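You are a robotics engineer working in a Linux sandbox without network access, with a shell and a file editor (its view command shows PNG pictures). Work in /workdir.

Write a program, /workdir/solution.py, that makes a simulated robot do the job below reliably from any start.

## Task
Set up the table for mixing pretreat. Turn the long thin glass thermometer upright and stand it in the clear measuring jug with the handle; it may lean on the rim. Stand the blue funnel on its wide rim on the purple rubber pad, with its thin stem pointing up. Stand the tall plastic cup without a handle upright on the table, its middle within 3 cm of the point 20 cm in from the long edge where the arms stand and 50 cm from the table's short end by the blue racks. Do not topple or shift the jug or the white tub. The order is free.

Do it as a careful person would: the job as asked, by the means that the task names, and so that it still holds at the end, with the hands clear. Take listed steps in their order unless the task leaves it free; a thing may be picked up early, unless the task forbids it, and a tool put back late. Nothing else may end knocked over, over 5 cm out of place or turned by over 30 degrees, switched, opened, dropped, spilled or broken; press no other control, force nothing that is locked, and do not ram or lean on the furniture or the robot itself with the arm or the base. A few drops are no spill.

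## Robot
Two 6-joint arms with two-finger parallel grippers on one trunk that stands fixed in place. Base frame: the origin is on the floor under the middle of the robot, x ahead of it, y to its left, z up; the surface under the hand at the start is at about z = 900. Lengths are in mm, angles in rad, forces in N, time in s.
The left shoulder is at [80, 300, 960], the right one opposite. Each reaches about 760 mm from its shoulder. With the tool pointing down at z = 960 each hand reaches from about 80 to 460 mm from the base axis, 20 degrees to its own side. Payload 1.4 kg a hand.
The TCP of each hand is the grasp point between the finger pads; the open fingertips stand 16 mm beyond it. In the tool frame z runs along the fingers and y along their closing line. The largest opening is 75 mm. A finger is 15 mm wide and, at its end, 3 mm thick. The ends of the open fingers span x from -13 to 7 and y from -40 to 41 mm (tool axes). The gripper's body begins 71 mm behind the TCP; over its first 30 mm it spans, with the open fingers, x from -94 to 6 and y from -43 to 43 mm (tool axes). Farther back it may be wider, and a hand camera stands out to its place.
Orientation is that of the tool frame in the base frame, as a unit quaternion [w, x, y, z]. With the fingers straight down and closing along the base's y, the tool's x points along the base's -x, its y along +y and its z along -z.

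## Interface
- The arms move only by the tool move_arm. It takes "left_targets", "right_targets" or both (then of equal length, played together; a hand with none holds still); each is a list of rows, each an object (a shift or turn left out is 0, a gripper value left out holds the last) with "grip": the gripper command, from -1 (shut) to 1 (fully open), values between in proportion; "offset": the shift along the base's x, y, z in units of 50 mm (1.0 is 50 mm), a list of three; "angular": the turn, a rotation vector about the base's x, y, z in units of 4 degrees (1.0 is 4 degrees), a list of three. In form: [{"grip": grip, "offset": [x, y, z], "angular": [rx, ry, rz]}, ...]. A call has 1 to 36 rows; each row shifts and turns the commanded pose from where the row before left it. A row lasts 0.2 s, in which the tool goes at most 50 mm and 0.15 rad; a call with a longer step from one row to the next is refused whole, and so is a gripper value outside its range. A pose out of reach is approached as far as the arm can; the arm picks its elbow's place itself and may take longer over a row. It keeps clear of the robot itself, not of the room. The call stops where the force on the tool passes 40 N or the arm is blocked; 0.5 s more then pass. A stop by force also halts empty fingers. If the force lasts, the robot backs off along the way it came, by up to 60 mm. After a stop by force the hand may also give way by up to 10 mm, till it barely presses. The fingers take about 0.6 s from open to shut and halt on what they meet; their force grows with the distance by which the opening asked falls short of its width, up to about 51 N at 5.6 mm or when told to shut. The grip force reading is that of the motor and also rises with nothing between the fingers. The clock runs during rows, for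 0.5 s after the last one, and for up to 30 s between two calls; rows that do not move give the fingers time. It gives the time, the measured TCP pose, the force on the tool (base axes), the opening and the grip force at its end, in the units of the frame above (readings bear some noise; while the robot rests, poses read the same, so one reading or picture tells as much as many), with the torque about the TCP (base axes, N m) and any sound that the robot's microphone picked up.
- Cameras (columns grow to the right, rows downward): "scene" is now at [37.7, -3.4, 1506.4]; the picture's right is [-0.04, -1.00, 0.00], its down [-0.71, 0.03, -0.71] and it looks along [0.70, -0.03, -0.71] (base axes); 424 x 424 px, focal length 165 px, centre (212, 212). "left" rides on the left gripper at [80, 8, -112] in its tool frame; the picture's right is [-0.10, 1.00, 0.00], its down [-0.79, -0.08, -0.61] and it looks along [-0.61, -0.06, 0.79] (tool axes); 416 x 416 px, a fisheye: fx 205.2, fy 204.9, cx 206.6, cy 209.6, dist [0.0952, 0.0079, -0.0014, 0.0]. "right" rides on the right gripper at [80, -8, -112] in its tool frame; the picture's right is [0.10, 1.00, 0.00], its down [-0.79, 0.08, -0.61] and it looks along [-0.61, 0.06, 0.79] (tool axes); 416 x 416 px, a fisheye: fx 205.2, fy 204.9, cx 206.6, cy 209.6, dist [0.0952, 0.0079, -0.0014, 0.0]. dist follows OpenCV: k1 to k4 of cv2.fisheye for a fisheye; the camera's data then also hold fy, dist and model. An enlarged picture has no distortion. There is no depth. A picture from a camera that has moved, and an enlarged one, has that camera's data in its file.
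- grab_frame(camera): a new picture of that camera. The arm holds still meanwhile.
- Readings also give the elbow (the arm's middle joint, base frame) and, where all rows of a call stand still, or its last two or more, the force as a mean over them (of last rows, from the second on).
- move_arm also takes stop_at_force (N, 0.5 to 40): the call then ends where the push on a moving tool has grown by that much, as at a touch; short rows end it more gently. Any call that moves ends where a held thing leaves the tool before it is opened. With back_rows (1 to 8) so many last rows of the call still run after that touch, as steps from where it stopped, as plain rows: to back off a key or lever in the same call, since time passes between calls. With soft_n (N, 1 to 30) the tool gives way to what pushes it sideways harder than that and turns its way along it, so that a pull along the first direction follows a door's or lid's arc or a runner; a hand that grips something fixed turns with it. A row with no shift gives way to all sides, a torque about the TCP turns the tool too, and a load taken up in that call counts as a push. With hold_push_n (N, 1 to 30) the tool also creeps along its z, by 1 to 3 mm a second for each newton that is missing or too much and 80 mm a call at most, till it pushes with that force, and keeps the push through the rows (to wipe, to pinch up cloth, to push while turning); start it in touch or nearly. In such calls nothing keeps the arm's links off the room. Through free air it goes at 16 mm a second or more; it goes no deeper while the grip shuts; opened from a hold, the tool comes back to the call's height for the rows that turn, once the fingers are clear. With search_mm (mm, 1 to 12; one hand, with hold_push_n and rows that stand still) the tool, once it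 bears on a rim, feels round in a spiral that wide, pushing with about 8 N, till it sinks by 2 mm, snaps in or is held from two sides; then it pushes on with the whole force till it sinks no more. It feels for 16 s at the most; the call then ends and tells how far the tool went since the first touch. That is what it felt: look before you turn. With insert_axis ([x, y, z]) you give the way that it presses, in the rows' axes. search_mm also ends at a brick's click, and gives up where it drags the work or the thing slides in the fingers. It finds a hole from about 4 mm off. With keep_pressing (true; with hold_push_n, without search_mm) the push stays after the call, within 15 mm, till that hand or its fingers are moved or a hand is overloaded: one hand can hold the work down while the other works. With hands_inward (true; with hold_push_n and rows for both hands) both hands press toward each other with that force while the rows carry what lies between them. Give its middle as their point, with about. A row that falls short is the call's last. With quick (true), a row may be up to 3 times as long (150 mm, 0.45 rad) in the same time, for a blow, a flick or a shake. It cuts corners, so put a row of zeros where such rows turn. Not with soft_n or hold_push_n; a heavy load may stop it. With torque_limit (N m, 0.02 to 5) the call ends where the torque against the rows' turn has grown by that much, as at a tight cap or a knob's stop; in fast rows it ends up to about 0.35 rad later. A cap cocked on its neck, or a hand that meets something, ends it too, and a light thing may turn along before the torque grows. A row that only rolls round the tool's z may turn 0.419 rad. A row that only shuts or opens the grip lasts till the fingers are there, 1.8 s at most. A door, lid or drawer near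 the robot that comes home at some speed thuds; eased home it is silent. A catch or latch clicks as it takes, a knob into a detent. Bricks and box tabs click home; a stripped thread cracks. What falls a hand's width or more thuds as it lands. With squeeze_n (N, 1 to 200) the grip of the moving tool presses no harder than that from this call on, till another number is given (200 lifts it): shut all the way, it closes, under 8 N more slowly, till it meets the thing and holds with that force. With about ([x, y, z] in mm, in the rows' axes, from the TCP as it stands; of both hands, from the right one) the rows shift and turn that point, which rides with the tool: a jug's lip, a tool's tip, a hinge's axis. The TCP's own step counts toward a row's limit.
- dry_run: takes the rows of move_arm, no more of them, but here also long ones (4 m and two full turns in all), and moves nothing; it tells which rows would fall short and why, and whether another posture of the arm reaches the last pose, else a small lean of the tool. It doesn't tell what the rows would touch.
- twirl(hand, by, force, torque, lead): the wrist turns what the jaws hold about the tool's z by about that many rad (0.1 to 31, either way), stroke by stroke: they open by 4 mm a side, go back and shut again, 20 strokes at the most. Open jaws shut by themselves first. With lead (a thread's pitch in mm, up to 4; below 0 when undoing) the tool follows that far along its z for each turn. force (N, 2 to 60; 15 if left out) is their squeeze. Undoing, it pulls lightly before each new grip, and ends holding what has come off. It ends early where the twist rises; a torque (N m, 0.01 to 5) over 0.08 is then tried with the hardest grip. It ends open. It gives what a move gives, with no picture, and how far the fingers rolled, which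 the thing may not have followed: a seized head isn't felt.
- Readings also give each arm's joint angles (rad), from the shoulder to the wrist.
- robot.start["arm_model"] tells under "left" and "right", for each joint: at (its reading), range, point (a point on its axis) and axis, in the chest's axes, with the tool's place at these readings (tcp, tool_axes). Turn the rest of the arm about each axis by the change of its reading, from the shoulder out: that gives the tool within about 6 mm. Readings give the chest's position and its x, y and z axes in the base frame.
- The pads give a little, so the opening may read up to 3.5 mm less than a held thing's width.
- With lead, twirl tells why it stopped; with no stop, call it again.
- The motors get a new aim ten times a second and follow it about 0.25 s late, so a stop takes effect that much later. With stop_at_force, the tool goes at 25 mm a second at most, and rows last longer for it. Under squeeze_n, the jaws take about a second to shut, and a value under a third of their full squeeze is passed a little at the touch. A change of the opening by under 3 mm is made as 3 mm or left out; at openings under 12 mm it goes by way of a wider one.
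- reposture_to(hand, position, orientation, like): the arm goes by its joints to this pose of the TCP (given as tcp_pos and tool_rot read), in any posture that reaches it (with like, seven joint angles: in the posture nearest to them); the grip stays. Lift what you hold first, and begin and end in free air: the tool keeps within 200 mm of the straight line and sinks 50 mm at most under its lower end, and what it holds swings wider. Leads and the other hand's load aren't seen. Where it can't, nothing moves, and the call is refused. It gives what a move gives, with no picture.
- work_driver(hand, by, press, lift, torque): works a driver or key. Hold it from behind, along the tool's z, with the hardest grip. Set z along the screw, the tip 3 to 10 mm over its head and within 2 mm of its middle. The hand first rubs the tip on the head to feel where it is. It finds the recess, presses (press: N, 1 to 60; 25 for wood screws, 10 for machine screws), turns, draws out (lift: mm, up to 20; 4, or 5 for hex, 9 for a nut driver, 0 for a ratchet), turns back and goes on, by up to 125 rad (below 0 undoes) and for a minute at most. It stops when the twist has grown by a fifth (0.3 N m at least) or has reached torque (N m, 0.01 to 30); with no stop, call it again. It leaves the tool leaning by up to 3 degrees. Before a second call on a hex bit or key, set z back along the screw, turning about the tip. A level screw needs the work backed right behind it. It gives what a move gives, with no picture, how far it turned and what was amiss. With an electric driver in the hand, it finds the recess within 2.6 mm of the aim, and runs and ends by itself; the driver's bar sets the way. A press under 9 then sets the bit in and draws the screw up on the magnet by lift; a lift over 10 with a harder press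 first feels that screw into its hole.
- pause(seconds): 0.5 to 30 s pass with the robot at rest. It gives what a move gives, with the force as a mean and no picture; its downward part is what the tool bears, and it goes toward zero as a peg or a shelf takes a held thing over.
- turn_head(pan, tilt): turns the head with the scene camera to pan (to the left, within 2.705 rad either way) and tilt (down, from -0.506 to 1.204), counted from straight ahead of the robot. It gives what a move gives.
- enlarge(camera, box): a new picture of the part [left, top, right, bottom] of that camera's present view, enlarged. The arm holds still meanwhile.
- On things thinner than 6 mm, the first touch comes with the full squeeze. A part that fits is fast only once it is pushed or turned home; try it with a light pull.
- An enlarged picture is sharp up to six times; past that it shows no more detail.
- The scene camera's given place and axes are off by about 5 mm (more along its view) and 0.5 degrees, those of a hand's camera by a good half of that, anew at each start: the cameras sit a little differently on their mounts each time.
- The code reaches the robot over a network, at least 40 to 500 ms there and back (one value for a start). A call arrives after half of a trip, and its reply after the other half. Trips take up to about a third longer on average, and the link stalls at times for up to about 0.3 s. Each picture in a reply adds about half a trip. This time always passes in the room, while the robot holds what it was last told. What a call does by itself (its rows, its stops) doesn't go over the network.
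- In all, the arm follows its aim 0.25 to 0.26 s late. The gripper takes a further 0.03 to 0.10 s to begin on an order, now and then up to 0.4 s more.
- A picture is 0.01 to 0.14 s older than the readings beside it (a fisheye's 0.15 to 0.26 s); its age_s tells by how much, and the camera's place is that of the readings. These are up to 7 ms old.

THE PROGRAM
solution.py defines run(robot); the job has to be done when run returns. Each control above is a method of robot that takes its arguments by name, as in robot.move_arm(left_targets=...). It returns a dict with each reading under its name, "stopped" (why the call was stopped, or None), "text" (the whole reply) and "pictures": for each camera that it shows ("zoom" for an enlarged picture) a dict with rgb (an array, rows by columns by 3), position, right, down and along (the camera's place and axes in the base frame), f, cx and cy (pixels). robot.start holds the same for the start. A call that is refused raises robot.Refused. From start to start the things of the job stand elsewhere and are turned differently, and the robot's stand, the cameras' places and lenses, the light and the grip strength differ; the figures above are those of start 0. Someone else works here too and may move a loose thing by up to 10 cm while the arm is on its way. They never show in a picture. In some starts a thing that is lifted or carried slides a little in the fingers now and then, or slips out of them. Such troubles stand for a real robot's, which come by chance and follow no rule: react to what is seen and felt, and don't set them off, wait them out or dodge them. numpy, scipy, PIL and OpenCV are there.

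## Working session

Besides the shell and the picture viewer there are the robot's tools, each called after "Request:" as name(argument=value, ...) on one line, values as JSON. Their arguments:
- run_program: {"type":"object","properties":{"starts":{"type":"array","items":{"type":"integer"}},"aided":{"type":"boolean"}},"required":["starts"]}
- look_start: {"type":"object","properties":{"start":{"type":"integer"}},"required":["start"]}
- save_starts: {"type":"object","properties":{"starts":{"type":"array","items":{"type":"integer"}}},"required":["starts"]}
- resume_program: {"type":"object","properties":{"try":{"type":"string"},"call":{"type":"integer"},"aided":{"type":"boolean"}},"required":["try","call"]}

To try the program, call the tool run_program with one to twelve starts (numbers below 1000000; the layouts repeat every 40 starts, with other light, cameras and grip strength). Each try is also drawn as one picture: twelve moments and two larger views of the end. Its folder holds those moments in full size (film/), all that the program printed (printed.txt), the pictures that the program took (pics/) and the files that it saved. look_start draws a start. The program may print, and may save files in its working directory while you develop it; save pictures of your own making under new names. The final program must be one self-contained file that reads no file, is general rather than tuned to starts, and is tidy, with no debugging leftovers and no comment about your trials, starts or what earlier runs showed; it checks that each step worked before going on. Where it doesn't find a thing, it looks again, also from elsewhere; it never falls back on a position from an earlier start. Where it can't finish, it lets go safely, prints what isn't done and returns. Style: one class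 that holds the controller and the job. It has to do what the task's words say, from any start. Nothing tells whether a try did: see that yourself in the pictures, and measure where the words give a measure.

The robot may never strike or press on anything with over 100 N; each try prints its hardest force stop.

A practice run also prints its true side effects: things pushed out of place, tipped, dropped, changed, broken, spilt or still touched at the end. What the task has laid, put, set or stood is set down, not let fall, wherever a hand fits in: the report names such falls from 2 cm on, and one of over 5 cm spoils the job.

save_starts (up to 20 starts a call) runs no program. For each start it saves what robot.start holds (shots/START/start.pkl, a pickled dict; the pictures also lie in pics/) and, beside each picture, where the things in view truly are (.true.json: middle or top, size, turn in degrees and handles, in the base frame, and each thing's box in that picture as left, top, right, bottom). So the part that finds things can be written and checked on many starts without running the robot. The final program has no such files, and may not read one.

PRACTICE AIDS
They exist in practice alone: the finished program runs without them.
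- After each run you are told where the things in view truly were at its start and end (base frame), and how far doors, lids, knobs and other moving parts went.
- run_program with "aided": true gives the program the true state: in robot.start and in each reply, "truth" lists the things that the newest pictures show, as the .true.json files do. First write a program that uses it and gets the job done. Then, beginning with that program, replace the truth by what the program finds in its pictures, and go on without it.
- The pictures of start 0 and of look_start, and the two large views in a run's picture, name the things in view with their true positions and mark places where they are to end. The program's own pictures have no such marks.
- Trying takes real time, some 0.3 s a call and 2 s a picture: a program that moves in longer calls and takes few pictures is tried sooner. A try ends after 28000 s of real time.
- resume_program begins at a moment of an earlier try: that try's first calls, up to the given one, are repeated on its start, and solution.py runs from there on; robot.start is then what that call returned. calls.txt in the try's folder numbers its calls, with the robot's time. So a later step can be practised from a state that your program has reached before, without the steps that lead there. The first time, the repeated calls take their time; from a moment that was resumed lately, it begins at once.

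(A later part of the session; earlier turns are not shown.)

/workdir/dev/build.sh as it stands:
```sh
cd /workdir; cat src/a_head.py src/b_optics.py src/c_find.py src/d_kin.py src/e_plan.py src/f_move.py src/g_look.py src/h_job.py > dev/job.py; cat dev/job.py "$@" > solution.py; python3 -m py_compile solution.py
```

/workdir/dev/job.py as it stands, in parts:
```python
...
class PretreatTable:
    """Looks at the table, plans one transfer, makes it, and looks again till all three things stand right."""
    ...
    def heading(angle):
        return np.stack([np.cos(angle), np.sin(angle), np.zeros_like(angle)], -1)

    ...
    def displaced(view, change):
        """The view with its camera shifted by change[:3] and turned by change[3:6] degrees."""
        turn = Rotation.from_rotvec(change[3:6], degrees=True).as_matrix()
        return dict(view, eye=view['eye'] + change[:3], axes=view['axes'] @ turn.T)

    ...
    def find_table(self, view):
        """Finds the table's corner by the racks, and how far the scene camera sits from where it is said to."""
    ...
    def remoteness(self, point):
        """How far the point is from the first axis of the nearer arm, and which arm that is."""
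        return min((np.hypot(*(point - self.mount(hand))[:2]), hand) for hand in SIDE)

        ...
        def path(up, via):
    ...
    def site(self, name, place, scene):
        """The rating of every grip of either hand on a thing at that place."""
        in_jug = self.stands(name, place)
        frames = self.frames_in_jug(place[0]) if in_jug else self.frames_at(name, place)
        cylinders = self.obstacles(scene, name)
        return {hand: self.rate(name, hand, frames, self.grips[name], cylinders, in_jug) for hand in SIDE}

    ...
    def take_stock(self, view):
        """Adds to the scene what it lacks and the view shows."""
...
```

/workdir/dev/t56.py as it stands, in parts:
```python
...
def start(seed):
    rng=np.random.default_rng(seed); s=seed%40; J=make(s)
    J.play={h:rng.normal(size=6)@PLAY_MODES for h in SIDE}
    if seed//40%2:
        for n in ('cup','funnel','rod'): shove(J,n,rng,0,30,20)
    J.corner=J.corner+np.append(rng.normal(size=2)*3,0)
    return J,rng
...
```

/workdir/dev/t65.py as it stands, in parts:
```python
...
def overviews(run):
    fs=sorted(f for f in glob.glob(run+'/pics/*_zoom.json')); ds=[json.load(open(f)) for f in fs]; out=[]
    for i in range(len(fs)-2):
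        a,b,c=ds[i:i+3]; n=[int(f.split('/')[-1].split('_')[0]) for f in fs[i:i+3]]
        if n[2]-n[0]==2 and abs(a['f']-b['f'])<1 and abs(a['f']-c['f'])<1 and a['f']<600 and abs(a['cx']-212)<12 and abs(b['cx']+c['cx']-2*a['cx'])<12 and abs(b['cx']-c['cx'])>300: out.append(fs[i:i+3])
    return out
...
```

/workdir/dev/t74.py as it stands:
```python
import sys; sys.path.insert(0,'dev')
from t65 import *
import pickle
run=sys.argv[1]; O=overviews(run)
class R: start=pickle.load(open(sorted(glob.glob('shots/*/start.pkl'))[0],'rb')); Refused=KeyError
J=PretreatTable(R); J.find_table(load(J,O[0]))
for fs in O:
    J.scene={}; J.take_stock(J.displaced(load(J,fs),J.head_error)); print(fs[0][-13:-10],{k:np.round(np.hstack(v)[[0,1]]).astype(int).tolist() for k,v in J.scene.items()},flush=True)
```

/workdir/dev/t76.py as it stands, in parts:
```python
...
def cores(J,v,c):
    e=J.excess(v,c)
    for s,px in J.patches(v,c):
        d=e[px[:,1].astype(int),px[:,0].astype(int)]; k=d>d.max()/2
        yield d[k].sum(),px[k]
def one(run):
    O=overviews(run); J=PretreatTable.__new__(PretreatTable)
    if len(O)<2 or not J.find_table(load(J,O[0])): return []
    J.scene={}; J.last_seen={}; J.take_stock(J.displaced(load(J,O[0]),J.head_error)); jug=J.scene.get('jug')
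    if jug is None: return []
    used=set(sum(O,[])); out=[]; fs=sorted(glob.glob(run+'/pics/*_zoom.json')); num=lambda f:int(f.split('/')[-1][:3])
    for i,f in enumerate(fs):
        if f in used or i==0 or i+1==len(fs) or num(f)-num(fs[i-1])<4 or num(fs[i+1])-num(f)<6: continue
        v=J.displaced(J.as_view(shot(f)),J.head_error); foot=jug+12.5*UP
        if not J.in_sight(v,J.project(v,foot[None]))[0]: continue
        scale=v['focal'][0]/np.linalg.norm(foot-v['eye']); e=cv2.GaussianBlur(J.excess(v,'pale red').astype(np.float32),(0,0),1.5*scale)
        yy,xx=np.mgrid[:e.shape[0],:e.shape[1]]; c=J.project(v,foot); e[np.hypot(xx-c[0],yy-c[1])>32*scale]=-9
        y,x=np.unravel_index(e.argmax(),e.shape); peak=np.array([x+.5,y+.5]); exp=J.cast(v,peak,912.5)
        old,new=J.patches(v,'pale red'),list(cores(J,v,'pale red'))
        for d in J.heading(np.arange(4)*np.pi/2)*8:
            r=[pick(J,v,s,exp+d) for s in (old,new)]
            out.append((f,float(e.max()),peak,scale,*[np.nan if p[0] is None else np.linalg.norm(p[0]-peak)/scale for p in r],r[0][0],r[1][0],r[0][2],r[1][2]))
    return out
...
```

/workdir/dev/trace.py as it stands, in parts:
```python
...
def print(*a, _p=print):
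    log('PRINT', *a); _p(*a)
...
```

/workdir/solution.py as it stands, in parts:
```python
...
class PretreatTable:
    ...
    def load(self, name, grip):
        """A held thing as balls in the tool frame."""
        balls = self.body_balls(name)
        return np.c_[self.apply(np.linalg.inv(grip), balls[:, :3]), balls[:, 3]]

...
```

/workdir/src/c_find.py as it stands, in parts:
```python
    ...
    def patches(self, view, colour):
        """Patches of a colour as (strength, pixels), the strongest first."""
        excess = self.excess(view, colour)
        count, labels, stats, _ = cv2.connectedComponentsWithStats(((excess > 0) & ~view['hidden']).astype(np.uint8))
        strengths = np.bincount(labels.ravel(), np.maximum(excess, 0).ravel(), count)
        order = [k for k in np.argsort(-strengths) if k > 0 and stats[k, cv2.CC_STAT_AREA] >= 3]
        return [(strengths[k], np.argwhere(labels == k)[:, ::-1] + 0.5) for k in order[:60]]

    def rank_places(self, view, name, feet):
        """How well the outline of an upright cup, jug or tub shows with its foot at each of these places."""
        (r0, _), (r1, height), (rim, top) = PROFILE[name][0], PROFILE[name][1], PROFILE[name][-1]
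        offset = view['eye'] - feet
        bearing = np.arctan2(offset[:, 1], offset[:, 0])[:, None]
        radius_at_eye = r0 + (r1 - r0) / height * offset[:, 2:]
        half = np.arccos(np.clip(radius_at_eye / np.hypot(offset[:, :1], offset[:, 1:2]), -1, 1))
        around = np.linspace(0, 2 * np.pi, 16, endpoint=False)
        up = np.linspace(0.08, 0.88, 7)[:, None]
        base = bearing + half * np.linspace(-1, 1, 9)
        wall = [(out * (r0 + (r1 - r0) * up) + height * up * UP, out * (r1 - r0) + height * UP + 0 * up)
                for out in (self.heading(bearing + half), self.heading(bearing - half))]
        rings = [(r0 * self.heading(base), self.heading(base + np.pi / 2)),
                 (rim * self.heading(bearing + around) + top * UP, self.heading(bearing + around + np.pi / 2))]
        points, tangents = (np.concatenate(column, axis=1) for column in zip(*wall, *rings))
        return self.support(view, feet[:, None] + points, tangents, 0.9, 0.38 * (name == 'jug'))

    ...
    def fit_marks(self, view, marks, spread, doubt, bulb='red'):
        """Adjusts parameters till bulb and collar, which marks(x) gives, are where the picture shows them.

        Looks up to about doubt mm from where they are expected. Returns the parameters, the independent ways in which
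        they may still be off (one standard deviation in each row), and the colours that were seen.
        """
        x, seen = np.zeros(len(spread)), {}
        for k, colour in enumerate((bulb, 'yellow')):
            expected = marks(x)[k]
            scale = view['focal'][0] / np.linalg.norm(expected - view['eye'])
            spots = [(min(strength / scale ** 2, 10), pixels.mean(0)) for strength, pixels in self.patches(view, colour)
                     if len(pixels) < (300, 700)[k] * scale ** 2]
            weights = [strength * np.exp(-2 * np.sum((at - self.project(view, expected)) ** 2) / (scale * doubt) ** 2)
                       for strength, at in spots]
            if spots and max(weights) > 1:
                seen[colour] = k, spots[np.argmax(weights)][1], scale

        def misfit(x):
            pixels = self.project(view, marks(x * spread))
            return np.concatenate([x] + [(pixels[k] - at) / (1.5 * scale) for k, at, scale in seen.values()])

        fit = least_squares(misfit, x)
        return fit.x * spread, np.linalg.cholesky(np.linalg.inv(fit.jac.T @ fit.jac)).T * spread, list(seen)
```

```bash
cd /workdir && python3 - <<'EOF'
p='src/c_find.py'; s=open(p).read()
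old='''    def rank_places(self, view, name, feet):'''
new='''    def cores(self, view, colour):
        """Those patches cut down to where their colour is deepest, as a pale bulb may run into the red column."""
        excess = self.excess(view, colour)
        for strength, pixels in self.patches(view, colour):
            columns, rows = pixels.astype(int).T
            depth = excess[rows, columns]
            core = depth > depth.max() / 2
            yield min(strength, 2 * depth[core].sum()), pixels[core]

    def rank_places(self, view, name, feet):'''
assert s.count(old)==1; s=s.replace(old,new)
old='''            spots = [(min(strength / scale ** 2, 10), pixels.mean(0)) for strength, pixels in self.patches(view, colour)
'''
new='''            patches = self.cores(view, colour) if colour == 'pale red' else self.patches(view, colour)
            spots = [(min(strength / scale ** 2, 10), pixels.mean(0)) for strength, pixels in patches
'''
assert s.count(old)==1; s=s.replace(old,new); open(p,'w').write(s)
EOF
sh dev/build.sh && diff clean_089.py solution.py; sed -i "s/list(cores(J,v,'pale red'))/list(J.cores(v,'pale red'))/" dev/t76.py; export OMP_NUM_THREADS=1 OPENBLAS_NUM_THREADS=1; timeout 560 python3 dev/t76.py; python3 - <<'EOF'
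import pickle,numpy as np,collections
R=pickle.load(open('dev/t76.pkl','rb')); D=collections.defaultdict(list)
for r in R: D[r[0]].append(r)
for f,rs in D.items():
    a=np.array([r[4:6] for r in rs])
    if np.isnan(a).any() or (a>2.5).any(): print(f[5:],'old',a[:,0].round(0),'new',a[:,1].round(0))
EOF
```

```text
354a355,363
>     def cores(self, view, colour):
>         """Those patches cut down to where their colour is deepest, as a pale bulb may run into the red column."""
>         excess = self.excess(view, colour)
>         for strength, pixels in self.patches(view, colour):
>             columns, rows = pixels.astype(int).T
>             depth = excess[rows, columns]
>             core = depth > depth.max() / 2
>             yield min(strength, 2 * depth[core].sum()), pixels[core]
> 
555c564,565
<             spots = [(min(strength / scale ** 2, 10), pixels.mean(0)) for strength, pixels in self.patches(view, colour)
---
>             patches = self.cores(view, colour) if colour == 'pale red' else self.patches(view, colour)
>             spots = [(min(strength / scale ** 2, 10), pixels.mean(0)) for strength, pixels in patches
219 pictures
old unseen 2.75 >3mm 0.5 >6 0.5 >12 0.5 median 0.8
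new unseen 1.25 >3mm 1.0 >6 0.0 >12 0.0 median 0.6
053_start5013/pics/125_zoom.json old [ 1.  1.  1. nan] new [ 0. nan  0.  0.]
058_start6010/pics/136_zoom.json old [nan nan nan nan] new [4. 4. 4. 4.]
066_start3/pics/141_zoom.json old [nan nan nan nan] new [nan nan nan nan]
089_start6142/pics/238_zoom.json old [19. 26. nan nan] new [0. 0. 0. 0.]
```

```bash
cd /workdir && sh dev/build.sh && cp solution.py clean_091.py && rm -rf src_bak_091 && cp -r src src_bak_091 && awk 'length>120' solution.py | wc -l; grep -nE "open\(|pickle|imwrite|truth|np\.save|np\.load" solution.py
```

```text
0
```

Request:
run_program(starts=[6173,6174,6175,6176,6177,6178,6179,6180,6181,6182])

```text
start 6173: the program ran to its end; ended at 313 s after 144 calls; force stops 0; side effects: none; picture: runs/091_start6173/film.png
truly, at the start (base frame, mm): lab thermometer middle [532.0, -48.0, 905.0], turned -99.0 degrees; measuring jug middle [392.0, -288.0, 972.0], turned -65.0 degrees; funnel middle [670.0, 63.0, 962.0], turned 118.0 degrees; rubber pad middle [469.0, 284.0, 906.0], turned -12.0 degrees; plastic cup middle [718.0, 253.0, 970.0], turned -66.0 degrees; white table far end top [680.0, -20.0, 900.0], turned 0.0 degrees; white ink tub middle [860.0, 177.0, 954.0], turned -11.0 degrees; sleeve hoop middle [427.0, -604.0, 989.0], turned -16.0 degrees; sleeve hoop middle [443.0, -610.0, 974.0], turned 0.0 degrees; bar clamp middle [322.0, -804.0, 791.0], turned 0.0 degrees; sleeve platen middle [473.0, -809.0, 941.0], turned 0.0 degrees; clamp jaw middle [259.0, -804.0, 774.0], slid to 0.5 (shut 0.0, open -105.0)
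truly, at the end (base frame, mm): lab thermometer middle [347.0, -236.0, 1053.0], turned 134.0 degrees; measuring jug middle [392.0, -288.0, 972.0], turned -65.0 degrees; funnel middle [466.0, 288.0, 974.0], turned 133.0 degrees; rubber pad middle [469.0, 284.0, 906.0], turned -12.0 degrees; plastic cup middle [499.0, -1.0, 970.0], turned -114.0 degrees; white table far end top [680.0, -20.0, 900.0], turned 0.0 degrees; white ink tub middle [860.0, 177.0, 954.0], turned -11.0 degrees; sleeve hoop middle [427.0, -604.0, 989.0], turned -16.0 degrees; bar clamp middle [322.0, -804.0, 791.0], turned 0.0 degrees; sleeve hoop middle [443.0, -610.0, 974.0], turned 0.0 degrees
truly, parts that move: clamp jaw slides from 0 (shut) to -105 (open) mm: 0.5 at the start, 0.5 to 0.5 on the way, 0.5 at the end
The table is set.

start 6174: the program ran to its end; ended at 215 s after 114 calls; force stops 0; side effects: none; picture: runs/091_start6174/film.png
truly, at the start (base frame, mm): lab thermometer middle [345.0, -148.0, 905.0], turned -109.0 degrees; measuring jug middle [491.0, -447.0, 972.0], turned 162.0 degrees; funnel middle [729.0, -138.0, 962.0], turned -30.0 degrees; rubber pad middle [476.0, 43.0, 906.0], turned 86.0 degrees; plastic cup middle [684.0, 185.0, 970.0], turned -180.0 degrees; white table far end top [680.0, -120.0, 900.0], turned 0.0 degrees; white ink tub middle [838.0, 19.0, 954.0], turned -173.0 degrees; sleeve hoop middle [427.0, -704.0, 989.0], turned -16.0 degrees; sleeve hoop middle [443.0, -710.0, 974.0], turned 0.0 degrees
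truly, at the end (base frame, mm): lab thermometer middle [465.0, -419.0, 1053.0], turned 144.0 degrees; measuring jug middle [491.0, -447.0, 972.0], turned 162.0 degrees; funnel middle [478.0, 46.0, 974.0], turned -6.0 degrees; rubber pad middle [476.0, 43.0, 906.0], turned 86.0 degrees; plastic cup middle [490.0, -104.0, 970.0], turned 144.0 degrees; white table far end top [680.0, -120.0, 900.0], turned 0.0 degrees; white ink tub middle [838.0, 19.0, 954.0], turned -173.0 degrees; sleeve hoop middle [427.0, -704.0, 989.0], turned -16.0 degrees; sleeve hoop middle [443.0, -710.0, 974.0], turned 0.0 degrees
The table is set.

start 6175: the program ran to its end; ended at 639 s after 344 calls; force stops 0; side effects: none; picture: runs/091_start6175/film.png
truly, at the start (base frame, mm): lab thermometer middle [469.0, 17.0, 905.0], turned -121.0 degrees; measuring jug middle [655.0, -335.0, 972.0], turned 70.0 degrees; funnel middle [788.0, -82.0, 962.0], turned 58.0 degrees; rubber pad middle [579.0, 265.0, 906.0], turned 39.0 degrees; plastic cup middle [746.0, 116.0, 970.0], turned 175.0 degrees; white table far end top [680.0, -120.0, 900.0], turned 0.0 degrees; white ink tub middle [1025.0, -9.0, 954.0], turned 68.0 degrees; sleeve hoop middle [427.0, -704.0, 989.0], turned -16.0 degrees; sleeve hoop middle [443.0, -710.0, 974.0], turned 0.0 degrees; bar clamp middle [322.0, -904.0, 791.0], turned 0.0 degrees
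truly, at the end (base frame, mm): lab thermometer middle [743.0, -244.0, 906.0], turned 87.0 degrees; measuring jug middle [655.0, -335.0, 972.0], turned 70.0 degrees; funnel middle [561.0, 258.0, 974.0], turned 95.0 degrees; rubber pad middle [579.0, 265.0, 906.0], turned 39.0 degrees; plastic cup middle [492.0, -106.0, 970.0], turned 103.0 degrees; white table far end top [680.0, -120.0, 900.0], turned 0.0 degrees; white ink tub middle [1025.0, -9.0, 954.0], turned 68.0 degrees; sleeve hoop middle [427.0, -704.0, 989.0], turned -16.0 degrees
Drawing the cup nearer: the left hand does not see the cup where it was
Moving the funnel: the right arm stopped: stopped in row 4 (right hand): the held thing left the tool; the commanded pose is now the measured one
Moving the rod: the right arm stopped: stopped in row 27 (right hand): the held thing left the tool; the commanded pose is now the measured one
Not done: the thermometer does not stand in the jug

start 6176: the program ran to its end; ended at 421 s after 194 calls; force stops 0; side effects: none; picture: runs/091_start6176/film.png
truly, at the start (base frame, mm): lab thermometer middle [464.0, -49.0, 905.0], turned -117.0 degrees; measuring jug middle [450.0, -296.0, 972.0], turned -180.0 degrees; funnel middle [653.0, 25.0, 962.0], turned -43.0 degrees; rubber pad middle [605.0, 318.0, 906.0], turned -25.0 degrees; plastic cup middle [797.0, 249.0, 970.0], turned 58.0 degrees; white table far end top [730.0, 30.0, 900.0], turned 0.0 degrees; white ink tub middle [869.0, 26.0, 954.0], turned 74.0 degrees; sleeve hoop middle [477.0, -554.0, 989.0], turned -16.0 degrees; sleeve hoop middle [493.0, -560.0, 974.0], turned 0.0 degrees; bar clamp middle [372.0, -754.0, 791.0], turned 0.0 degrees; clamp jaw middle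 [309.0, -754.0, 774.0], slid to 0.5 (shut 0.0, open -105.0); clamp trigger middle [237.0, -754.0, 691.0], turned to -0.0 degrees (shut 0.0, open 24.0); sleeve platen middle [523.0, -759.0, 941.0], turned 0.0 degrees
truly, at the end (base frame, mm): lab thermometer middle [413.0, -296.0, 1053.0], turned -174.0 degrees; measuring jug middle [450.0, -296.0, 972.0], turned -180.0 degrees; funnel middle [618.0, 313.0, 974.0], turned -16.0 degrees; rubber pad middle [605.0, 318.0, 906.0], turned -25.0 degrees; plastic cup middle [546.0, 42.0, 970.0], turned -85.0 degrees; white table far end top [730.0, 30.0, 900.0], turned 0.0 degrees; white ink tub middle [869.0, 26.0, 954.0], turned 74.0 degrees; bar clamp middle [372.0, -754.0, 791.0], turned 0.0 degrees
truly, parts that move: clamp jaw slides from 0 (shut) to -105 (open) mm: 0.5 at the start, 0.5 to 0.5 on the way, 0.5 at the end; clamp trigger turns from 0 (shut) to 24 (open) degrees: -0 at the start, -0 to -0 on the way, -0 at the end
The table is set.

start 6177: the program ran to its end; ended at 359 s after 196 calls; force stops 0; side effects: none; picture: runs/091_start6177/film.png
truly, at the start (base frame, mm): lab thermometer middle [507.0, -211.0, 905.0], turned 78.0 degrees; measuring jug middle [693.0, -313.0, 972.0], turned 112.0 degrees; funnel middle [710.0, -85.0, 962.0], turned 41.0 degrees; rubber pad middle [640.0, 201.0, 906.0], turned -94.0 degrees; plastic cup middle [797.0, 100.0, 970.0], turned 0.0 degrees; white table far end top [730.0, -170.0, 900.0], turned 0.0 degrees; white ink tub middle [1040.0, -100.0, 954.0], turned -23.0 degrees
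truly, at the end (base frame, mm): lab thermometer middle [647.0, -327.0, 1053.0], turned 179.0 degrees; measuring jug middle [693.0, -313.0, 972.0], turned 113.0 degrees; funnel middle [641.0, 207.0, 974.0], turned 64.0 degrees; rubber pad middle [640.0, 201.0, 906.0], turned -94.0 degrees; plastic cup middle [567.0, -159.0, 970.0], turned 3.0 degrees; white table far end top [730.0, -170.0, 900.0], turned 0.0 degrees; white ink tub middle [1040.0, -100.0, 954.0], turned -23.0 degrees
The table is set.

start 6178: the program ran to its end; ended at 244 s after 141 calls; force stops 0; side effects: none; picture: runs/091_start6178/film.png
truly, at the start (base frame, mm): lab thermometer middle [420.0, -6.0, 905.0], turned 32.0 degrees; measuring jug middle [437.0, -333.0, 972.0], turned 174.0 degrees; funnel middle [667.0, -29.0, 962.0], turned 85.0 degrees; rubber pad middle [436.0, 292.0, 906.0], turned 65.0 degrees; plastic cup middle [628.0, 327.0, 970.0], turned 3.0 degrees; white ink tub middle [729.0, 126.0, 954.0], turned 112.0 degrees; sleeve hoop middle [427.0, -604.0, 989.0], turned -16.0 degrees; sleeve hoop middle [443.0, -610.0, 974.0], turned 0.0 degrees; bar clamp middle [322.0, -804.0, 791.0], turned 0.0 degrees; sleeve platen middle [473.0, -809.0, 941.0], turned 0.0 degrees
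truly, at the end (base frame, mm): lab thermometer middle [416.0, -372.0, 1053.0], turned -134.0 degrees; measuring jug middle [437.0, -333.0, 972.0], turned 174.0 degrees; funnel middle [430.0, 299.0, 974.0], turned 115.0 degrees; rubber pad middle [436.0, 292.0, 906.0], turned 65.0 degrees; plastic cup middle [500.0, 0.0, 970.0], turned -32.0 degrees; white table far end top [680.0, -20.0, 900.0], turned 0.0 degrees; white ink tub middle [729.0, 126.0, 954.0], turned 112.0 degrees; sleeve hoop middle [427.0, -604.0, 989.0], turned -16.0 degrees; bar clamp middle [322.0, -804.0, 791.0], turned 0.0 degrees; sleeve hoop middle [443.0, -610.0, 974.0], turned 0.0 degrees
truly, parts that move: second cuff lock turns from 0 (shut) to 100 (open) degrees: -1 at the start, -1 to -1 on the way, -1 at the end
The table is set.

start 6179: the program ran to its end; ended at 272 s after 150 calls; force stops 0; side effects: none; picture: runs/091_start6179/film.png
truly, at the start (base frame, mm): lab thermometer middle [474.0, -21.0, 905.0], turned 128.0 degrees; measuring jug middle [509.0, -260.0, 972.0], turned -157.0 degrees; funnel middle [705.0, -36.0, 962.0], turned 38.0 degrees; rubber pad middle [527.0, 326.0, 906.0], turned -84.0 degrees; plastic cup middle [780.0, 225.0, 970.0], turned 175.0 degrees; white table far end top [780.0, -20.0, 900.0], turned 0.0 degrees; white ink tub middle [937.0, 76.0, 954.0], turned 176.0 degrees; sleeve hoop middle [527.0, -604.0, 989.0], turned -16.0 degrees; sleeve hoop middle [543.0, -610.0, 974.0], turned 0.0 degrees
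truly, at the end (base frame, mm): lab thermometer middle [485.0, -290.0, 1053.0], turned -136.0 degrees; measuring jug middle [509.0, -260.0, 972.0], turned -157.0 degrees; funnel middle [528.0, 336.0, 974.0], turned 74.0 degrees; rubber pad middle [527.0, 326.0, 906.0], turned -84.0 degrees; plastic cup middle [592.0, -8.0, 970.0], turned 150.0 degrees; white ink tub middle [937.0, 76.0, 954.0], turned 176.0 degrees
The table is set.

start 6180: the program ran to its end; ended at 395 s after 203 calls; force stops 0; side effects: none; picture: runs/091_start6180/film.png
truly, at the start (base frame, mm): lab thermometer middle [470.0, -44.0, 905.0], turned 115.0 degrees; measuring jug middle [505.0, -457.0, 972.0], turned -134.0 degrees; funnel middle [647.0, -135.0, 962.0], turned -86.0 degrees; rubber pad middle [430.0, 204.0, 906.0], turned -112.0 degrees; plastic cup middle [714.0, 119.0, 970.0], turned -5.0 degrees; white table far end top [730.0, -170.0, 900.0], turned 0.0 degrees; white ink tub middle [886.0, 42.0, 954.0], turned 163.0 degrees
truly, at the end (base frame, mm): lab thermometer middle [476.0, -413.0, 1053.0], turned 149.0 degrees; measuring jug middle [505.0, -457.0, 972.0], turned -134.0 degrees; funnel middle [436.0, 194.0, 974.0], turned -49.0 degrees; rubber pad middle [430.0, 204.0, 906.0], turned -112.0 degrees; plastic cup middle [549.0, -152.0, 970.0], turned -37.0 degrees; white table far end top [730.0, -170.0, 900.0], turned 0.0 degrees; white ink tub middle [886.0, 42.0, 954.0], turned 163.0 degrees
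Moving the rod: the right arm stopped: stopped in row 12 (right hand): the held thing left the tool; the commanded pose is now the measured one
Moving the rod: the right hand does not see the rod where it was
Moving the cup: the cup is not in the hand
The table is set.

start 6181: the program ran to its end; ended at 209 s after 119 calls; force stops 0; side effects: none; picture: runs/091_start6181/film.png
truly, at the start (base frame, mm): lab thermometer middle [442.0, -6.0, 905.0], turned 20.0 degrees; measuring jug middle [460.0, -264.0, 972.0], turned -32.0 degrees; funnel middle [605.0, 178.0, 962.0], turned 132.0 degrees; rubber pad middle [428.0, 306.0, 906.0], turned 85.0 degrees; plastic cup middle [689.0, 353.0, 970.0], turned 137.0 degrees; white table far end top [680.0, -70.0, 900.0], turned 0.0 degrees; white ink tub middle [776.0, 71.0, 954.0], turned -90.0 degrees; sleeve hoop middle [427.0, -654.0, 989.0], turned -16.0 degrees; sleeve hoop middle [443.0, -660.0, 974.0], turned 0.0 degrees; bar clamp middle [322.0, -854.0, 791.0], turned 0.0 degrees
truly, at the end (base frame, mm): lab thermometer middle [408.0, -216.0, 1052.0], turned 130.0 degrees; measuring jug middle [460.0, -264.0, 972.0], turned -31.0 degrees; funnel middle [418.0, 307.0, 974.0], turned 146.0 degrees; rubber pad middle [428.0, 306.0, 906.0], turned 85.0 degrees; plastic cup middle [513.0, -48.0, 970.0], turned 96.0 degrees; white table far end top [680.0, -70.0, 900.0], turned 0.0 degrees; white ink tub middle [776.0, 71.0, 954.0], turned -90.0 degrees; sleeve hoop middle [427.0, -654.0, 989.0], turned -16.0 degrees; sleeve hoop middle [443.0, -660.0, 974.0], turned 0.0 degrees; bar clamp middle [322.0, -854.0, 791.0], turned 0.0 degrees
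The table is set.

start 6182: the program ran to its end; ended at 451 s after 252 calls; force stops 0; side effects: none; picture: runs/091_start6182/film.png
truly, at the start (base frame, mm): lab thermometer middle [477.0, -67.0, 905.0], turned -118.0 degrees; measuring jug middle [547.0, -429.0, 972.0], turned -144.0 degrees; funnel middle [802.0, -131.0, 962.0], turned 79.0 degrees; rubber pad middle [477.0, 209.0, 906.0], turned -57.0 degrees; plastic cup middle [827.0, 170.0, 970.0], turned 42.0 degrees; white table far end top [780.0, -220.0, 900.0], turned 0.0 degrees; white ink tub middle [977.0, 41.0, 954.0], turned 60.0 degrees
truly, at the end (base frame, mm): lab thermometer middle [508.0, -424.0, 1053.0], turned -170.0 degrees; measuring jug middle [547.0, -429.0, 972.0], turned -144.0 degrees; funnel middle [470.0, 218.0, 974.0], turned 125.0 degrees; rubber pad middle [477.0, 209.0, 906.0], turned -57.0 degrees; plastic cup middle [599.0, -203.0, 970.0], turned -8.0 degrees; white ink tub middle [977.0, 41.0, 954.0], turned 60.0 degrees
Moving the cup: the left hand does not see the cup where it was
The table is set.
```

View /workdir/runs/091_start6175/film/11_639s.png

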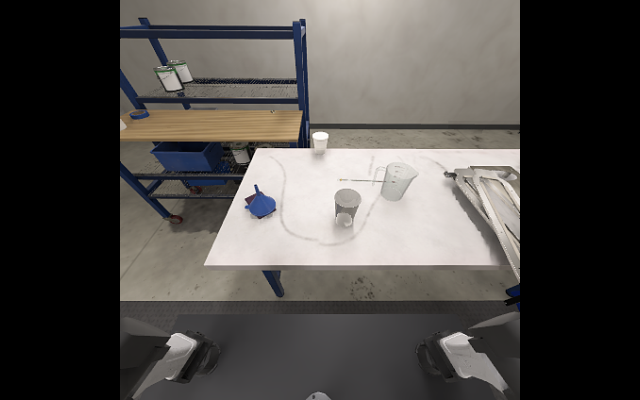

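```bash
cd /workdir && python3 dev/t74.py runs/091_start6175 | tail -4; tail -22 runs/091_start6175/calls.txt | tr '\n' ';'; cat > dev/t77.py <<'EOF'
import sys; sys.path.insert(0,'dev')
from t65 import *
import pickle
run='runs/091_start6175'; O=overviews(run)
class R: start=pickle.load(open(sorted(glob.glob('shots/*/start.pkl'))[0],'rb')); Refused=KeyError
J=PretreatTable(R); J.find_table(load(J,O[0])); J.take_stock(J.displaced(load(J,O[-1]),J.head_error))
print({k:np.round(np.hstack(v),2).tolist() for k,v in J.scene.items()})
if 'rod' not in J.scene:
    w=J.heading(np.radians(87.)); J.scene['rod']=(np.array([743,-244,905.])-150*w,w); print('not seen')
for h in (None,J.heading(np.radians([65.,75]))):
    J.handle=h; src=J.site('rod',J.scene['rod'],J.scene); print({k:(int(np.isfinite(v[0]).sum()),round(float(v[0].min()),1)) for k,v in src.items()})
far={k:v for k,v in J.scene.items() if k=='rod'}; src=J.site('rod',J.scene['rod'],far); print('alone',{k:int(np.isfinite(v[0]).sum()) for k,v in src.items()})
print([round(float(J.remoteness(J.scene['rod'][0]+k*J.scene['rod'][1])[0])) for k in (45,90,150,205,255)])
EOF
python3 dev/t77.py
```

```text
248 {'pad': [569, 264], 'rod': [574, -169], 'funnel': [557, 250], 'cup': [745, 224], 'jug': [645, -349], 'tub': [1019, -8]}
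272 {'pad': [569, 264], 'funnel': [556, 250], 'cup': [745, 224], 'jug': [645, -349], 'tub': [1019, -8]}
323 {'pad': [569, 264], 'funnel': [556, 249], 'cup': [511, -119], 'jug': [645, -349], 'tub': [1019, -8]}
368 {'pad': [569, 264], 'funnel': [557, 250], 'cup': [486, -105], 'jug': [645, -349], 'tub': [1019, -8]}
323 626.8 s move_arm;324 631.9 s move_arm;325 632.7 s reposture_to;326 632.8 s enlarge;327 632.9 s enlarge;328 633.0 s enlarge;329 634.7 s enlarge;330 636.0 s turn_head;331 636.1 s grab_frame;332 636.2 s enlarge;333 637.5 s turn_head;334 637.5 s grab_frame;335 637.7 s enlarge;336 637.8 s enlarge;337 637.9 s enlarge;338 638.0 s enlarge;339 638.1 s enlarge;340 638.2 s enlarge;341 638.3 s enlarge;342 638.4 s enlarge;343 638.5 s enlarge;344 638.6 s enlarge;{'pad': [569.34, 263.92, 912.0, 0.77, 0.64, 0.0], 'funnel': [557.29, 249.87, 912.0], 'cup': [486.41, -104.97, 900.0], 'jug': [645.03, -348.55, 900.0], 'tub': [1018.65, -7.66, 900.0]}
not seen
{'left': (0, inf), 'right': (0, inf)}
{'left': (0, inf), 'right': (0, inf)}
alone {'left': 0, 'right': 0}
[679, 680, 685, 695, 707]
```

Request:
run_program(starts=[6183,6184,6185,6186,6187,6188,6189,6190,6191,6192])

```text
start 6183: the program ran to its end; ended at 529 s after 246 calls; force stops 0; side effects: none; picture: runs/092_start6183/film.png
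truly, at the start (base frame, mm): lab thermometer middle [437.0, -204.0, 905.0], turned -132.0 degrees; measuring jug middle [501.0, -494.0, 972.0], turned -5.0 degrees; funnel middle [830.0, -271.0, 962.0], turned 62.0 degrees; rubber pad middle [516.0, 132.0, 906.0], turned -90.0 degrees; plastic cup middle [796.0, 115.0, 970.0], turned 32.0 degrees; white table far end top [680.0, -220.0, 900.0], turned 0.0 degrees; white ink tub middle [1006.0, -31.0, 954.0], turned 98.0 degrees; sleeve hoop middle [427.0, -804.0, 989.0], turned -16.0 degrees; sleeve hoop middle [443.0, -810.0, 974.0], turned 0.0 degrees
truly, at the end (base frame, mm): lab thermometer middle [423.0, -488.0, 1051.0], turned 168.0 degrees; measuring jug middle [500.0, -494.0, 972.0], turned -5.0 degrees; funnel middle [514.0, 132.0, 974.0], turned 129.0 degrees; rubber pad middle [516.0, 132.0, 906.0], turned -90.0 degrees; plastic cup middle [506.0, -203.0, 970.0], turned 11.0 degrees; white table far end top [680.0, -220.0, 900.0], turned 0.0 degrees; white ink tub middle [1006.0, -31.0, 954.0], turned 98.0 degrees
truly, parts that move: second cuff lock turns from 0 (shut) to 100 (open) degrees: -1 at the start, -1 to -1 on the way, -1 at the end
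The table is set.

start 6184: the program ran to its end; ended at 343 s after 173 calls; force stops 0; side effects: none; picture: runs/092_start6184/film.png
truly, at the start (base frame, mm): lab thermometer middle [463.0, 9.0, 905.0], turned 77.0 degrees; measuring jug middle [662.0, -335.0, 972.0], turned -20.0 degrees; funnel middle [645.0, -52.0, 962.0], turned 96.0 degrees; rubber pad middle [619.0, 329.0, 906.0], turned -60.0 degrees; plastic cup middle [797.0, 325.0, 970.0], turned -170.0 degrees; white table far end top [780.0, -20.0, 900.0], turned 0.0 degrees; white ink tub middle [874.0, -20.0, 954.0], turned -131.0 degrees; sleeve hoop middle [527.0, -604.0, 989.0], turned -16.0 degrees; sleeve hoop middle [543.0, -610.0, 974.0], turned 0.0 degrees
truly, at the end (base frame, mm): lab thermometer middle [606.0, -294.0, 1053.0], turned 139.0 degrees; measuring jug middle [662.0, -335.0, 972.0], turned -20.0 degrees; funnel middle [607.0, 326.0, 974.0], turned 132.0 degrees; rubber pad middle [619.0, 329.0, 906.0], turned -60.0 degrees; plastic cup middle [607.0, -2.0, 970.0], turned -134.0 degrees; white table far end top [780.0, -20.0, 900.0], turned 0.0 degrees; white ink tub middle [874.0, -20.0, 954.0], turned -131.0 degrees
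truly, parts that move: second cuff lock turns from 0 (shut) to 100 (open) degrees: -1 at the start, -1 to -1 on the way, -1 at the end
The table is set.

start 6185: the program ran to its end; ended at 297 s after 156 calls; force stops 0; side effects: none; picture: runs/092_start6185/film.png
truly, at the start (base frame, mm): lab thermometer middle [440.0, 57.0, 905.0], turned -119.0 degrees; measuring jug middle [614.0, -260.0, 972.0], turned 88.0 degrees; funnel middle [751.0, -17.0, 962.0], turned 68.0 degrees; rubber pad middle [562.0, 292.0, 906.0], turned -126.0 degrees; plastic cup middle [766.0, 395.0, 970.0], turned -133.0 degrees; white table far end top [680.0, -20.0, 900.0], turned 0.0 degrees; white ink tub middle [936.0, 2.0, 954.0], turned 94.0 degrees; sleeve hoop middle [427.0, -604.0, 989.0], turned -16.0 degrees; sleeve hoop middle [443.0, -610.0, 974.0], turned 0.0 degrees; bar clamp middle [322.0, -804.0, 791.0], turned 0.0 degrees; sleeve platen middle [473.0, -809.0, 941.0], turned 0.0 degrees
truly, at the end (base frame, mm): lab thermometer middle [576.0, -312.0, 1053.0], turned -125.0 degrees; measuring jug middle [614.0, -260.0, 972.0], turned 88.0 degrees; funnel middle [553.0, 296.0, 974.0], turned 103.0 degrees; rubber pad middle [562.0, 292.0, 906.0], turned -126.0 degrees; plastic cup middle [506.0, -4.0, 970.0], turned -128.0 degrees; white table far end top [680.0, -20.0, 900.0], turned 0.0 degrees; white ink tub middle [936.0, 2.0, 954.0], turned 94.0 degrees; sleeve hoop middle [427.0, -604.0, 989.0], turned -16.0 degrees; bar clamp middle [322.0, -804.0, 791.0], turned 0.0 degrees; sleeve hoop middle [443.0, -610.0, 974.0], turned 0.0 degrees
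truly, parts that move: second cuff lock turns from 0 (shut) to 100 (open) degrees: -1 at the start, -1 to -1 on the way, -1 at the end
The table is set.

start 6186: the program ran to its end; ended at 650 s after 338 calls; force stops 0; side effects: none; picture: runs/092_start6186/film.png
truly, at the start (base frame, mm): lab thermometer middle [478.0, 28.0, 905.0], turned 107.0 degrees; measuring jug middle [492.0, -340.0, 972.0], turned -122.0 degrees; funnel middle [683.0, -75.0, 962.0], turned -106.0 degrees; rubber pad middle [627.0, 180.0, 906.0], turned 128.0 degrees; plastic cup middle [831.0, 288.0, 970.0], turned -80.0 degrees; white table far end top [780.0, -120.0, 900.0], turned 0.0 degrees; white ink tub middle [932.0, -11.0, 954.0], turned -90.0 degrees
truly, at the end (base frame, mm): lab thermometer middle [462.0, -363.0, 1053.0], turned -128.0 degrees; measuring jug middle [492.0, -340.0, 972.0], turned -122.0 degrees; funnel middle [623.0, 171.0, 974.0], turned -86.0 degrees; rubber pad middle [627.0, 180.0, 906.0], turned 128.0 degrees; plastic cup middle [589.0, -102.0, 970.0], turned -89.0 degrees; white ink tub middle [932.0, -11.0, 954.0], turned -90.0 degrees
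Moving the rod: the left hand does not see the rod where it was
Moving the rod: the right arm stopped: stopped in row 12 (right hand): the held thing left the tool; the commanded pose is now the measured one
The table is set.

start 6187: the program ran to its end; ended at 220 s after 116 calls; force stops 0; side effects: none; picture: runs/092_start6187/film.png
truly, at the start (base frame, mm): lab thermometer middle [421.0, -19.0, 905.0], turned 50.0 degrees; measuring jug middle [398.0, -258.0, 972.0], turned -100.0 degrees; funnel middle [666.0, -100.0, 962.0], turned -111.0 degrees; rubber pad middle [417.0, 231.0, 906.0], turned -67.0 degrees; plastic cup middle [625.0, 302.0, 970.0], turned -130.0 degrees; white table far end top [680.0, -20.0, 900.0], turned 0.0 degrees; white ink tub middle [783.0, 144.0, 954.0], turned 77.0 degrees; sleeve hoop middle [427.0, -604.0, 989.0], turned -16.0 degrees; sleeve hoop middle [443.0, -610.0, 974.0], turned 0.0 degrees; bar clamp middle [322.0, -804.0, 791.0], turned 0.0 degrees; sleeve platen middle [473.0, -809.0, 941.0], turned 0.0 degrees; clamp jaw middle [259.0, -804.0, 774.0], slid to 0.5 (shut 0.0, open -105.0)
truly, at the end (base frame, mm): lab thermometer middle [398.0, -187.0, 1053.0], turned 98.0 degrees; measuring jug middle [398.0, -258.0, 972.0], turned -100.0 degrees; funnel middle [415.0, 226.0, 974.0], turned -61.0 degrees; rubber pad middle [417.0, 231.0, 906.0], turned -67.0 degrees; plastic cup middle [503.0, -6.0, 970.0], turned -166.0 degrees; white table far end top [680.0, -20.0, 900.0], turned 0.0 degrees; white ink tub middle [783.0, 144.0, 954.0], turned 77.0 degrees; sleeve hoop middle [427.0, -604.0, 989.0], turned -16.0 degrees; bar clamp middle [322.0, -804.0, 791.0], turned 0.0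 degrees; sleeve hoop middle [443.0, -610.0, 974.0], turned 0.0 degrees
truly, parts that move: clamp jaw slides from 0 (shut) to -105 (open) mm: 0.5 at the start, 0.5 to 0.5 on the way, 0.5 at the end
The table is set.

start 6188: the program ran to its end; ended at 488 s after 219 calls; force stops 0; side effects: none; picture: runs/092_start6188/film.png
truly, at the start (base frame, mm): lab thermometer middle [491.0, -91.0, 905.0], turned 48.0 degrees; measuring jug middle [668.0, -318.0, 972.0], turned 7.0 degrees; funnel middle [796.0, -84.0, 962.0], turned 141.0 degrees; rubber pad middle [566.0, 330.0, 906.0], turned 177.0 degrees; plastic cup middle [708.0, 95.0, 970.0], turned -114.0 degrees; white table far end top [730.0, -70.0, 900.0], turned 0.0 degrees; white ink tub middle [916.0, 133.0, 954.0], turned -178.0 degrees; sleeve hoop middle [477.0, -654.0, 989.0], turned -16.0 degrees; sleeve hoop middle [493.0, -660.0, 974.0], turned 0.0 degrees
truly, at the end (base frame, mm): lab thermometer middle [609.0, -326.0, 1025.0], turned -161.0 degrees; measuring jug middle [668.0, -318.0, 972.0], turned 7.0 degrees; funnel middle [556.0, 325.0, 974.0], turned -149.0 degrees; rubber pad middle [566.0, 330.0, 906.0], turned 177.0 degrees; plastic cup middle [553.0, -68.0, 970.0], turned -142.0 degrees; white table far end top [730.0, -70.0, 900.0], turned 0.0 degrees; white ink tub middle [916.0, 133.0, 954.0], turned -178.0 degrees; sleeve hoop middle [477.0, -654.0, 989.0], turned -16.0 degrees
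truly, parts that move: second cuff lock turns from 0 (shut) to 100 (open) degrees: -1 at the start, -1 to -1 on the way, -1 at the end
Moving the rod: the right hand does not see the rod where it was
The table is set.

start 6189: the program ran to its end; ended at 283 s after 164 calls; force stops 0; side effects: none; picture: runs/092_start6189/film.png
truly, at the start (base frame, mm): lab thermometer middle [537.0, 73.0, 905.0], turned -38.0 degrees; measuring jug middle [561.0, -325.0, 972.0], turned 147.0 degrees; funnel middle [770.0, 162.0, 962.0], turned -102.0 degrees; rubber pad middle [563.0, 322.0, 906.0], turned -37.0 degrees; plastic cup middle [772.0, 317.0, 970.0], turned 156.0 degrees; white table far end top [830.0, -70.0, 900.0], turned 0.0 degrees; white ink tub middle [966.0, 225.0, 954.0], turned 160.0 degrees
truly, at the end (base frame, mm): lab thermometer middle [522.0, -331.0, 1053.0], turned 178.0 degrees; measuring jug middle [561.0, -325.0, 972.0], turned 147.0 degrees; funnel middle [560.0, 312.0, 974.0], turned -92.0 degrees; rubber pad middle [563.0, 322.0, 906.0], turned -37.0 degrees; plastic cup middle [647.0, -52.0, 970.0], turned 130.0 degrees; white ink tub middle [966.0, 225.0, 954.0], turned 160.0 degrees
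The table is set.

start 6190: the program ran to its end; ended at 280 s after 163 calls; force stops 0; side effects: none; picture: runs/092_start6190/film.png
truly, at the start (base frame, mm): lab thermometer middle [511.0, 102.0, 905.0], turned 157.0 degrees; measuring jug middle [578.0, -228.0, 972.0], turned 166.0 degrees; funnel middle [746.0, 26.0, 962.0], turned 1.0 degrees; rubber pad middle [587.0, 327.0, 906.0], turned 92.0 degrees; plastic cup middle [758.0, 364.0, 970.0], turned 134.0 degrees; white table far end top [780.0, -20.0, 900.0], turned 0.0 degrees; white ink tub middle [938.0, -3.0, 954.0], turned 79.0 degrees; sleeve hoop middle [527.0, -604.0, 989.0], turned -16.0 degrees; sleeve hoop middle [543.0, -610.0, 974.0], turned 0.0 degrees
truly, at the end (base frame, mm): lab thermometer middle [541.0, -234.0, 1053.0], turned -171.0 degrees; measuring jug middle [578.0, -228.0, 972.0], turned 166.0 degrees; funnel middle [593.0, 327.0, 974.0], turned 46.0 degrees; rubber pad middle [587.0, 327.0, 906.0], turned 92.0 degrees; plastic cup middle [610.0, -4.0, 970.0], turned 126.0 degrees; white ink tub middle [938.0, -3.0, 954.0], turned 79.0 degrees
The table is set.

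start 6191: the program ran to its end; ended at 207 s after 121 calls; force stops 0; side effects: none; picture: runs/092_start6191/film.png
truly, at the start (base frame, mm): lab thermometer middle [417.0, -101.0, 905.0], turned 152.0 degrees; measuring jug middle [498.0, -327.0, 972.0], turned -51.0 degrees; funnel middle [672.0, 65.0, 962.0], turned -166.0 degrees; rubber pad middle [366.0, 274.0, 906.0], turned 174.0 degrees; plastic cup middle [652.0, 266.0, 970.0], turned 61.0 degrees; white table far end top [680.0, -120.0, 900.0], turned 0.0 degrees; white ink tub middle [854.0, 178.0, 954.0], turned 160.0 degrees; sleeve hoop middle [427.0, -704.0, 989.0], turned -16.0 degrees; sleeve hoop middle [443.0, -710.0, 974.0], turned 0.0 degrees
truly, at the end (base frame, mm): lab thermometer middle [438.0, -317.0, 1053.0], turned 179.0 degrees; measuring jug middle [498.0, -327.0, 972.0], turned -51.0 degrees; funnel middle [350.0, 268.0, 974.0], turned -147.0 degrees; rubber pad middle [366.0, 274.0, 906.0], turned 174.0 degrees; plastic cup middle [489.0, -100.0, 970.0], turned 23.0 degrees; white table far end top [680.0, -120.0, 900.0], turned 0.0 degrees; white ink tub middle [854.0, 178.0, 954.0], turned 160.0 degrees; sleeve hoop middle [427.0, -704.0, 989.0], turned -16.0 degrees; sleeve hoop middle [443.0, -710.0, 974.0], turned 0.0 degrees
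The table is set.

start 6192: the program ran to its end; ended at 315 s after 173 calls; force stops 0; side effects: none; picture: runs/092_start6192/film.png
truly, at the start (base frame, mm): lab thermometer middle [477.0, -117.0, 905.0], turned -154.0 degrees; measuring jug middle [502.0, -343.0, 972.0], turned 130.0 degrees; funnel middle [566.0, 90.0, 962.0], turned -25.0 degrees; rubber pad middle [524.0, 304.0, 906.0], turned 66.0 degrees; plastic cup middle [672.0, 267.0, 970.0], turned -103.0 degrees; white table far end top [730.0, -120.0, 900.0], turned 0.0 degrees; white ink tub middle [869.0, -5.0, 954.0], turned 67.0 degrees
truly, at the end (base frame, mm): lab thermometer middle [476.0, -370.0, 1028.0], turned -161.0 degrees; measuring jug middle [502.0, -343.0, 972.0], turned 130.0 degrees; funnel middle [532.0, 299.0, 974.0], turned 0.0 degrees; rubber pad middle [524.0, 304.0, 906.0], turned 66.0 degrees; plastic cup middle [559.0, -106.0, 970.0], turned -141.0 degrees; white ink tub middle [869.0, -5.0, 954.0], turned 67.0 degrees; sleeve hoop middle [477.0, -704.0, 989.0], turned -16.0 degrees
Moving the rod: the right hand does not see the rod where it was
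Moving the rod: the right arm stopped: stopped in row 8 (right hand): the held thing left the tool; the commanded pose is now the measured one
The table is set.
```

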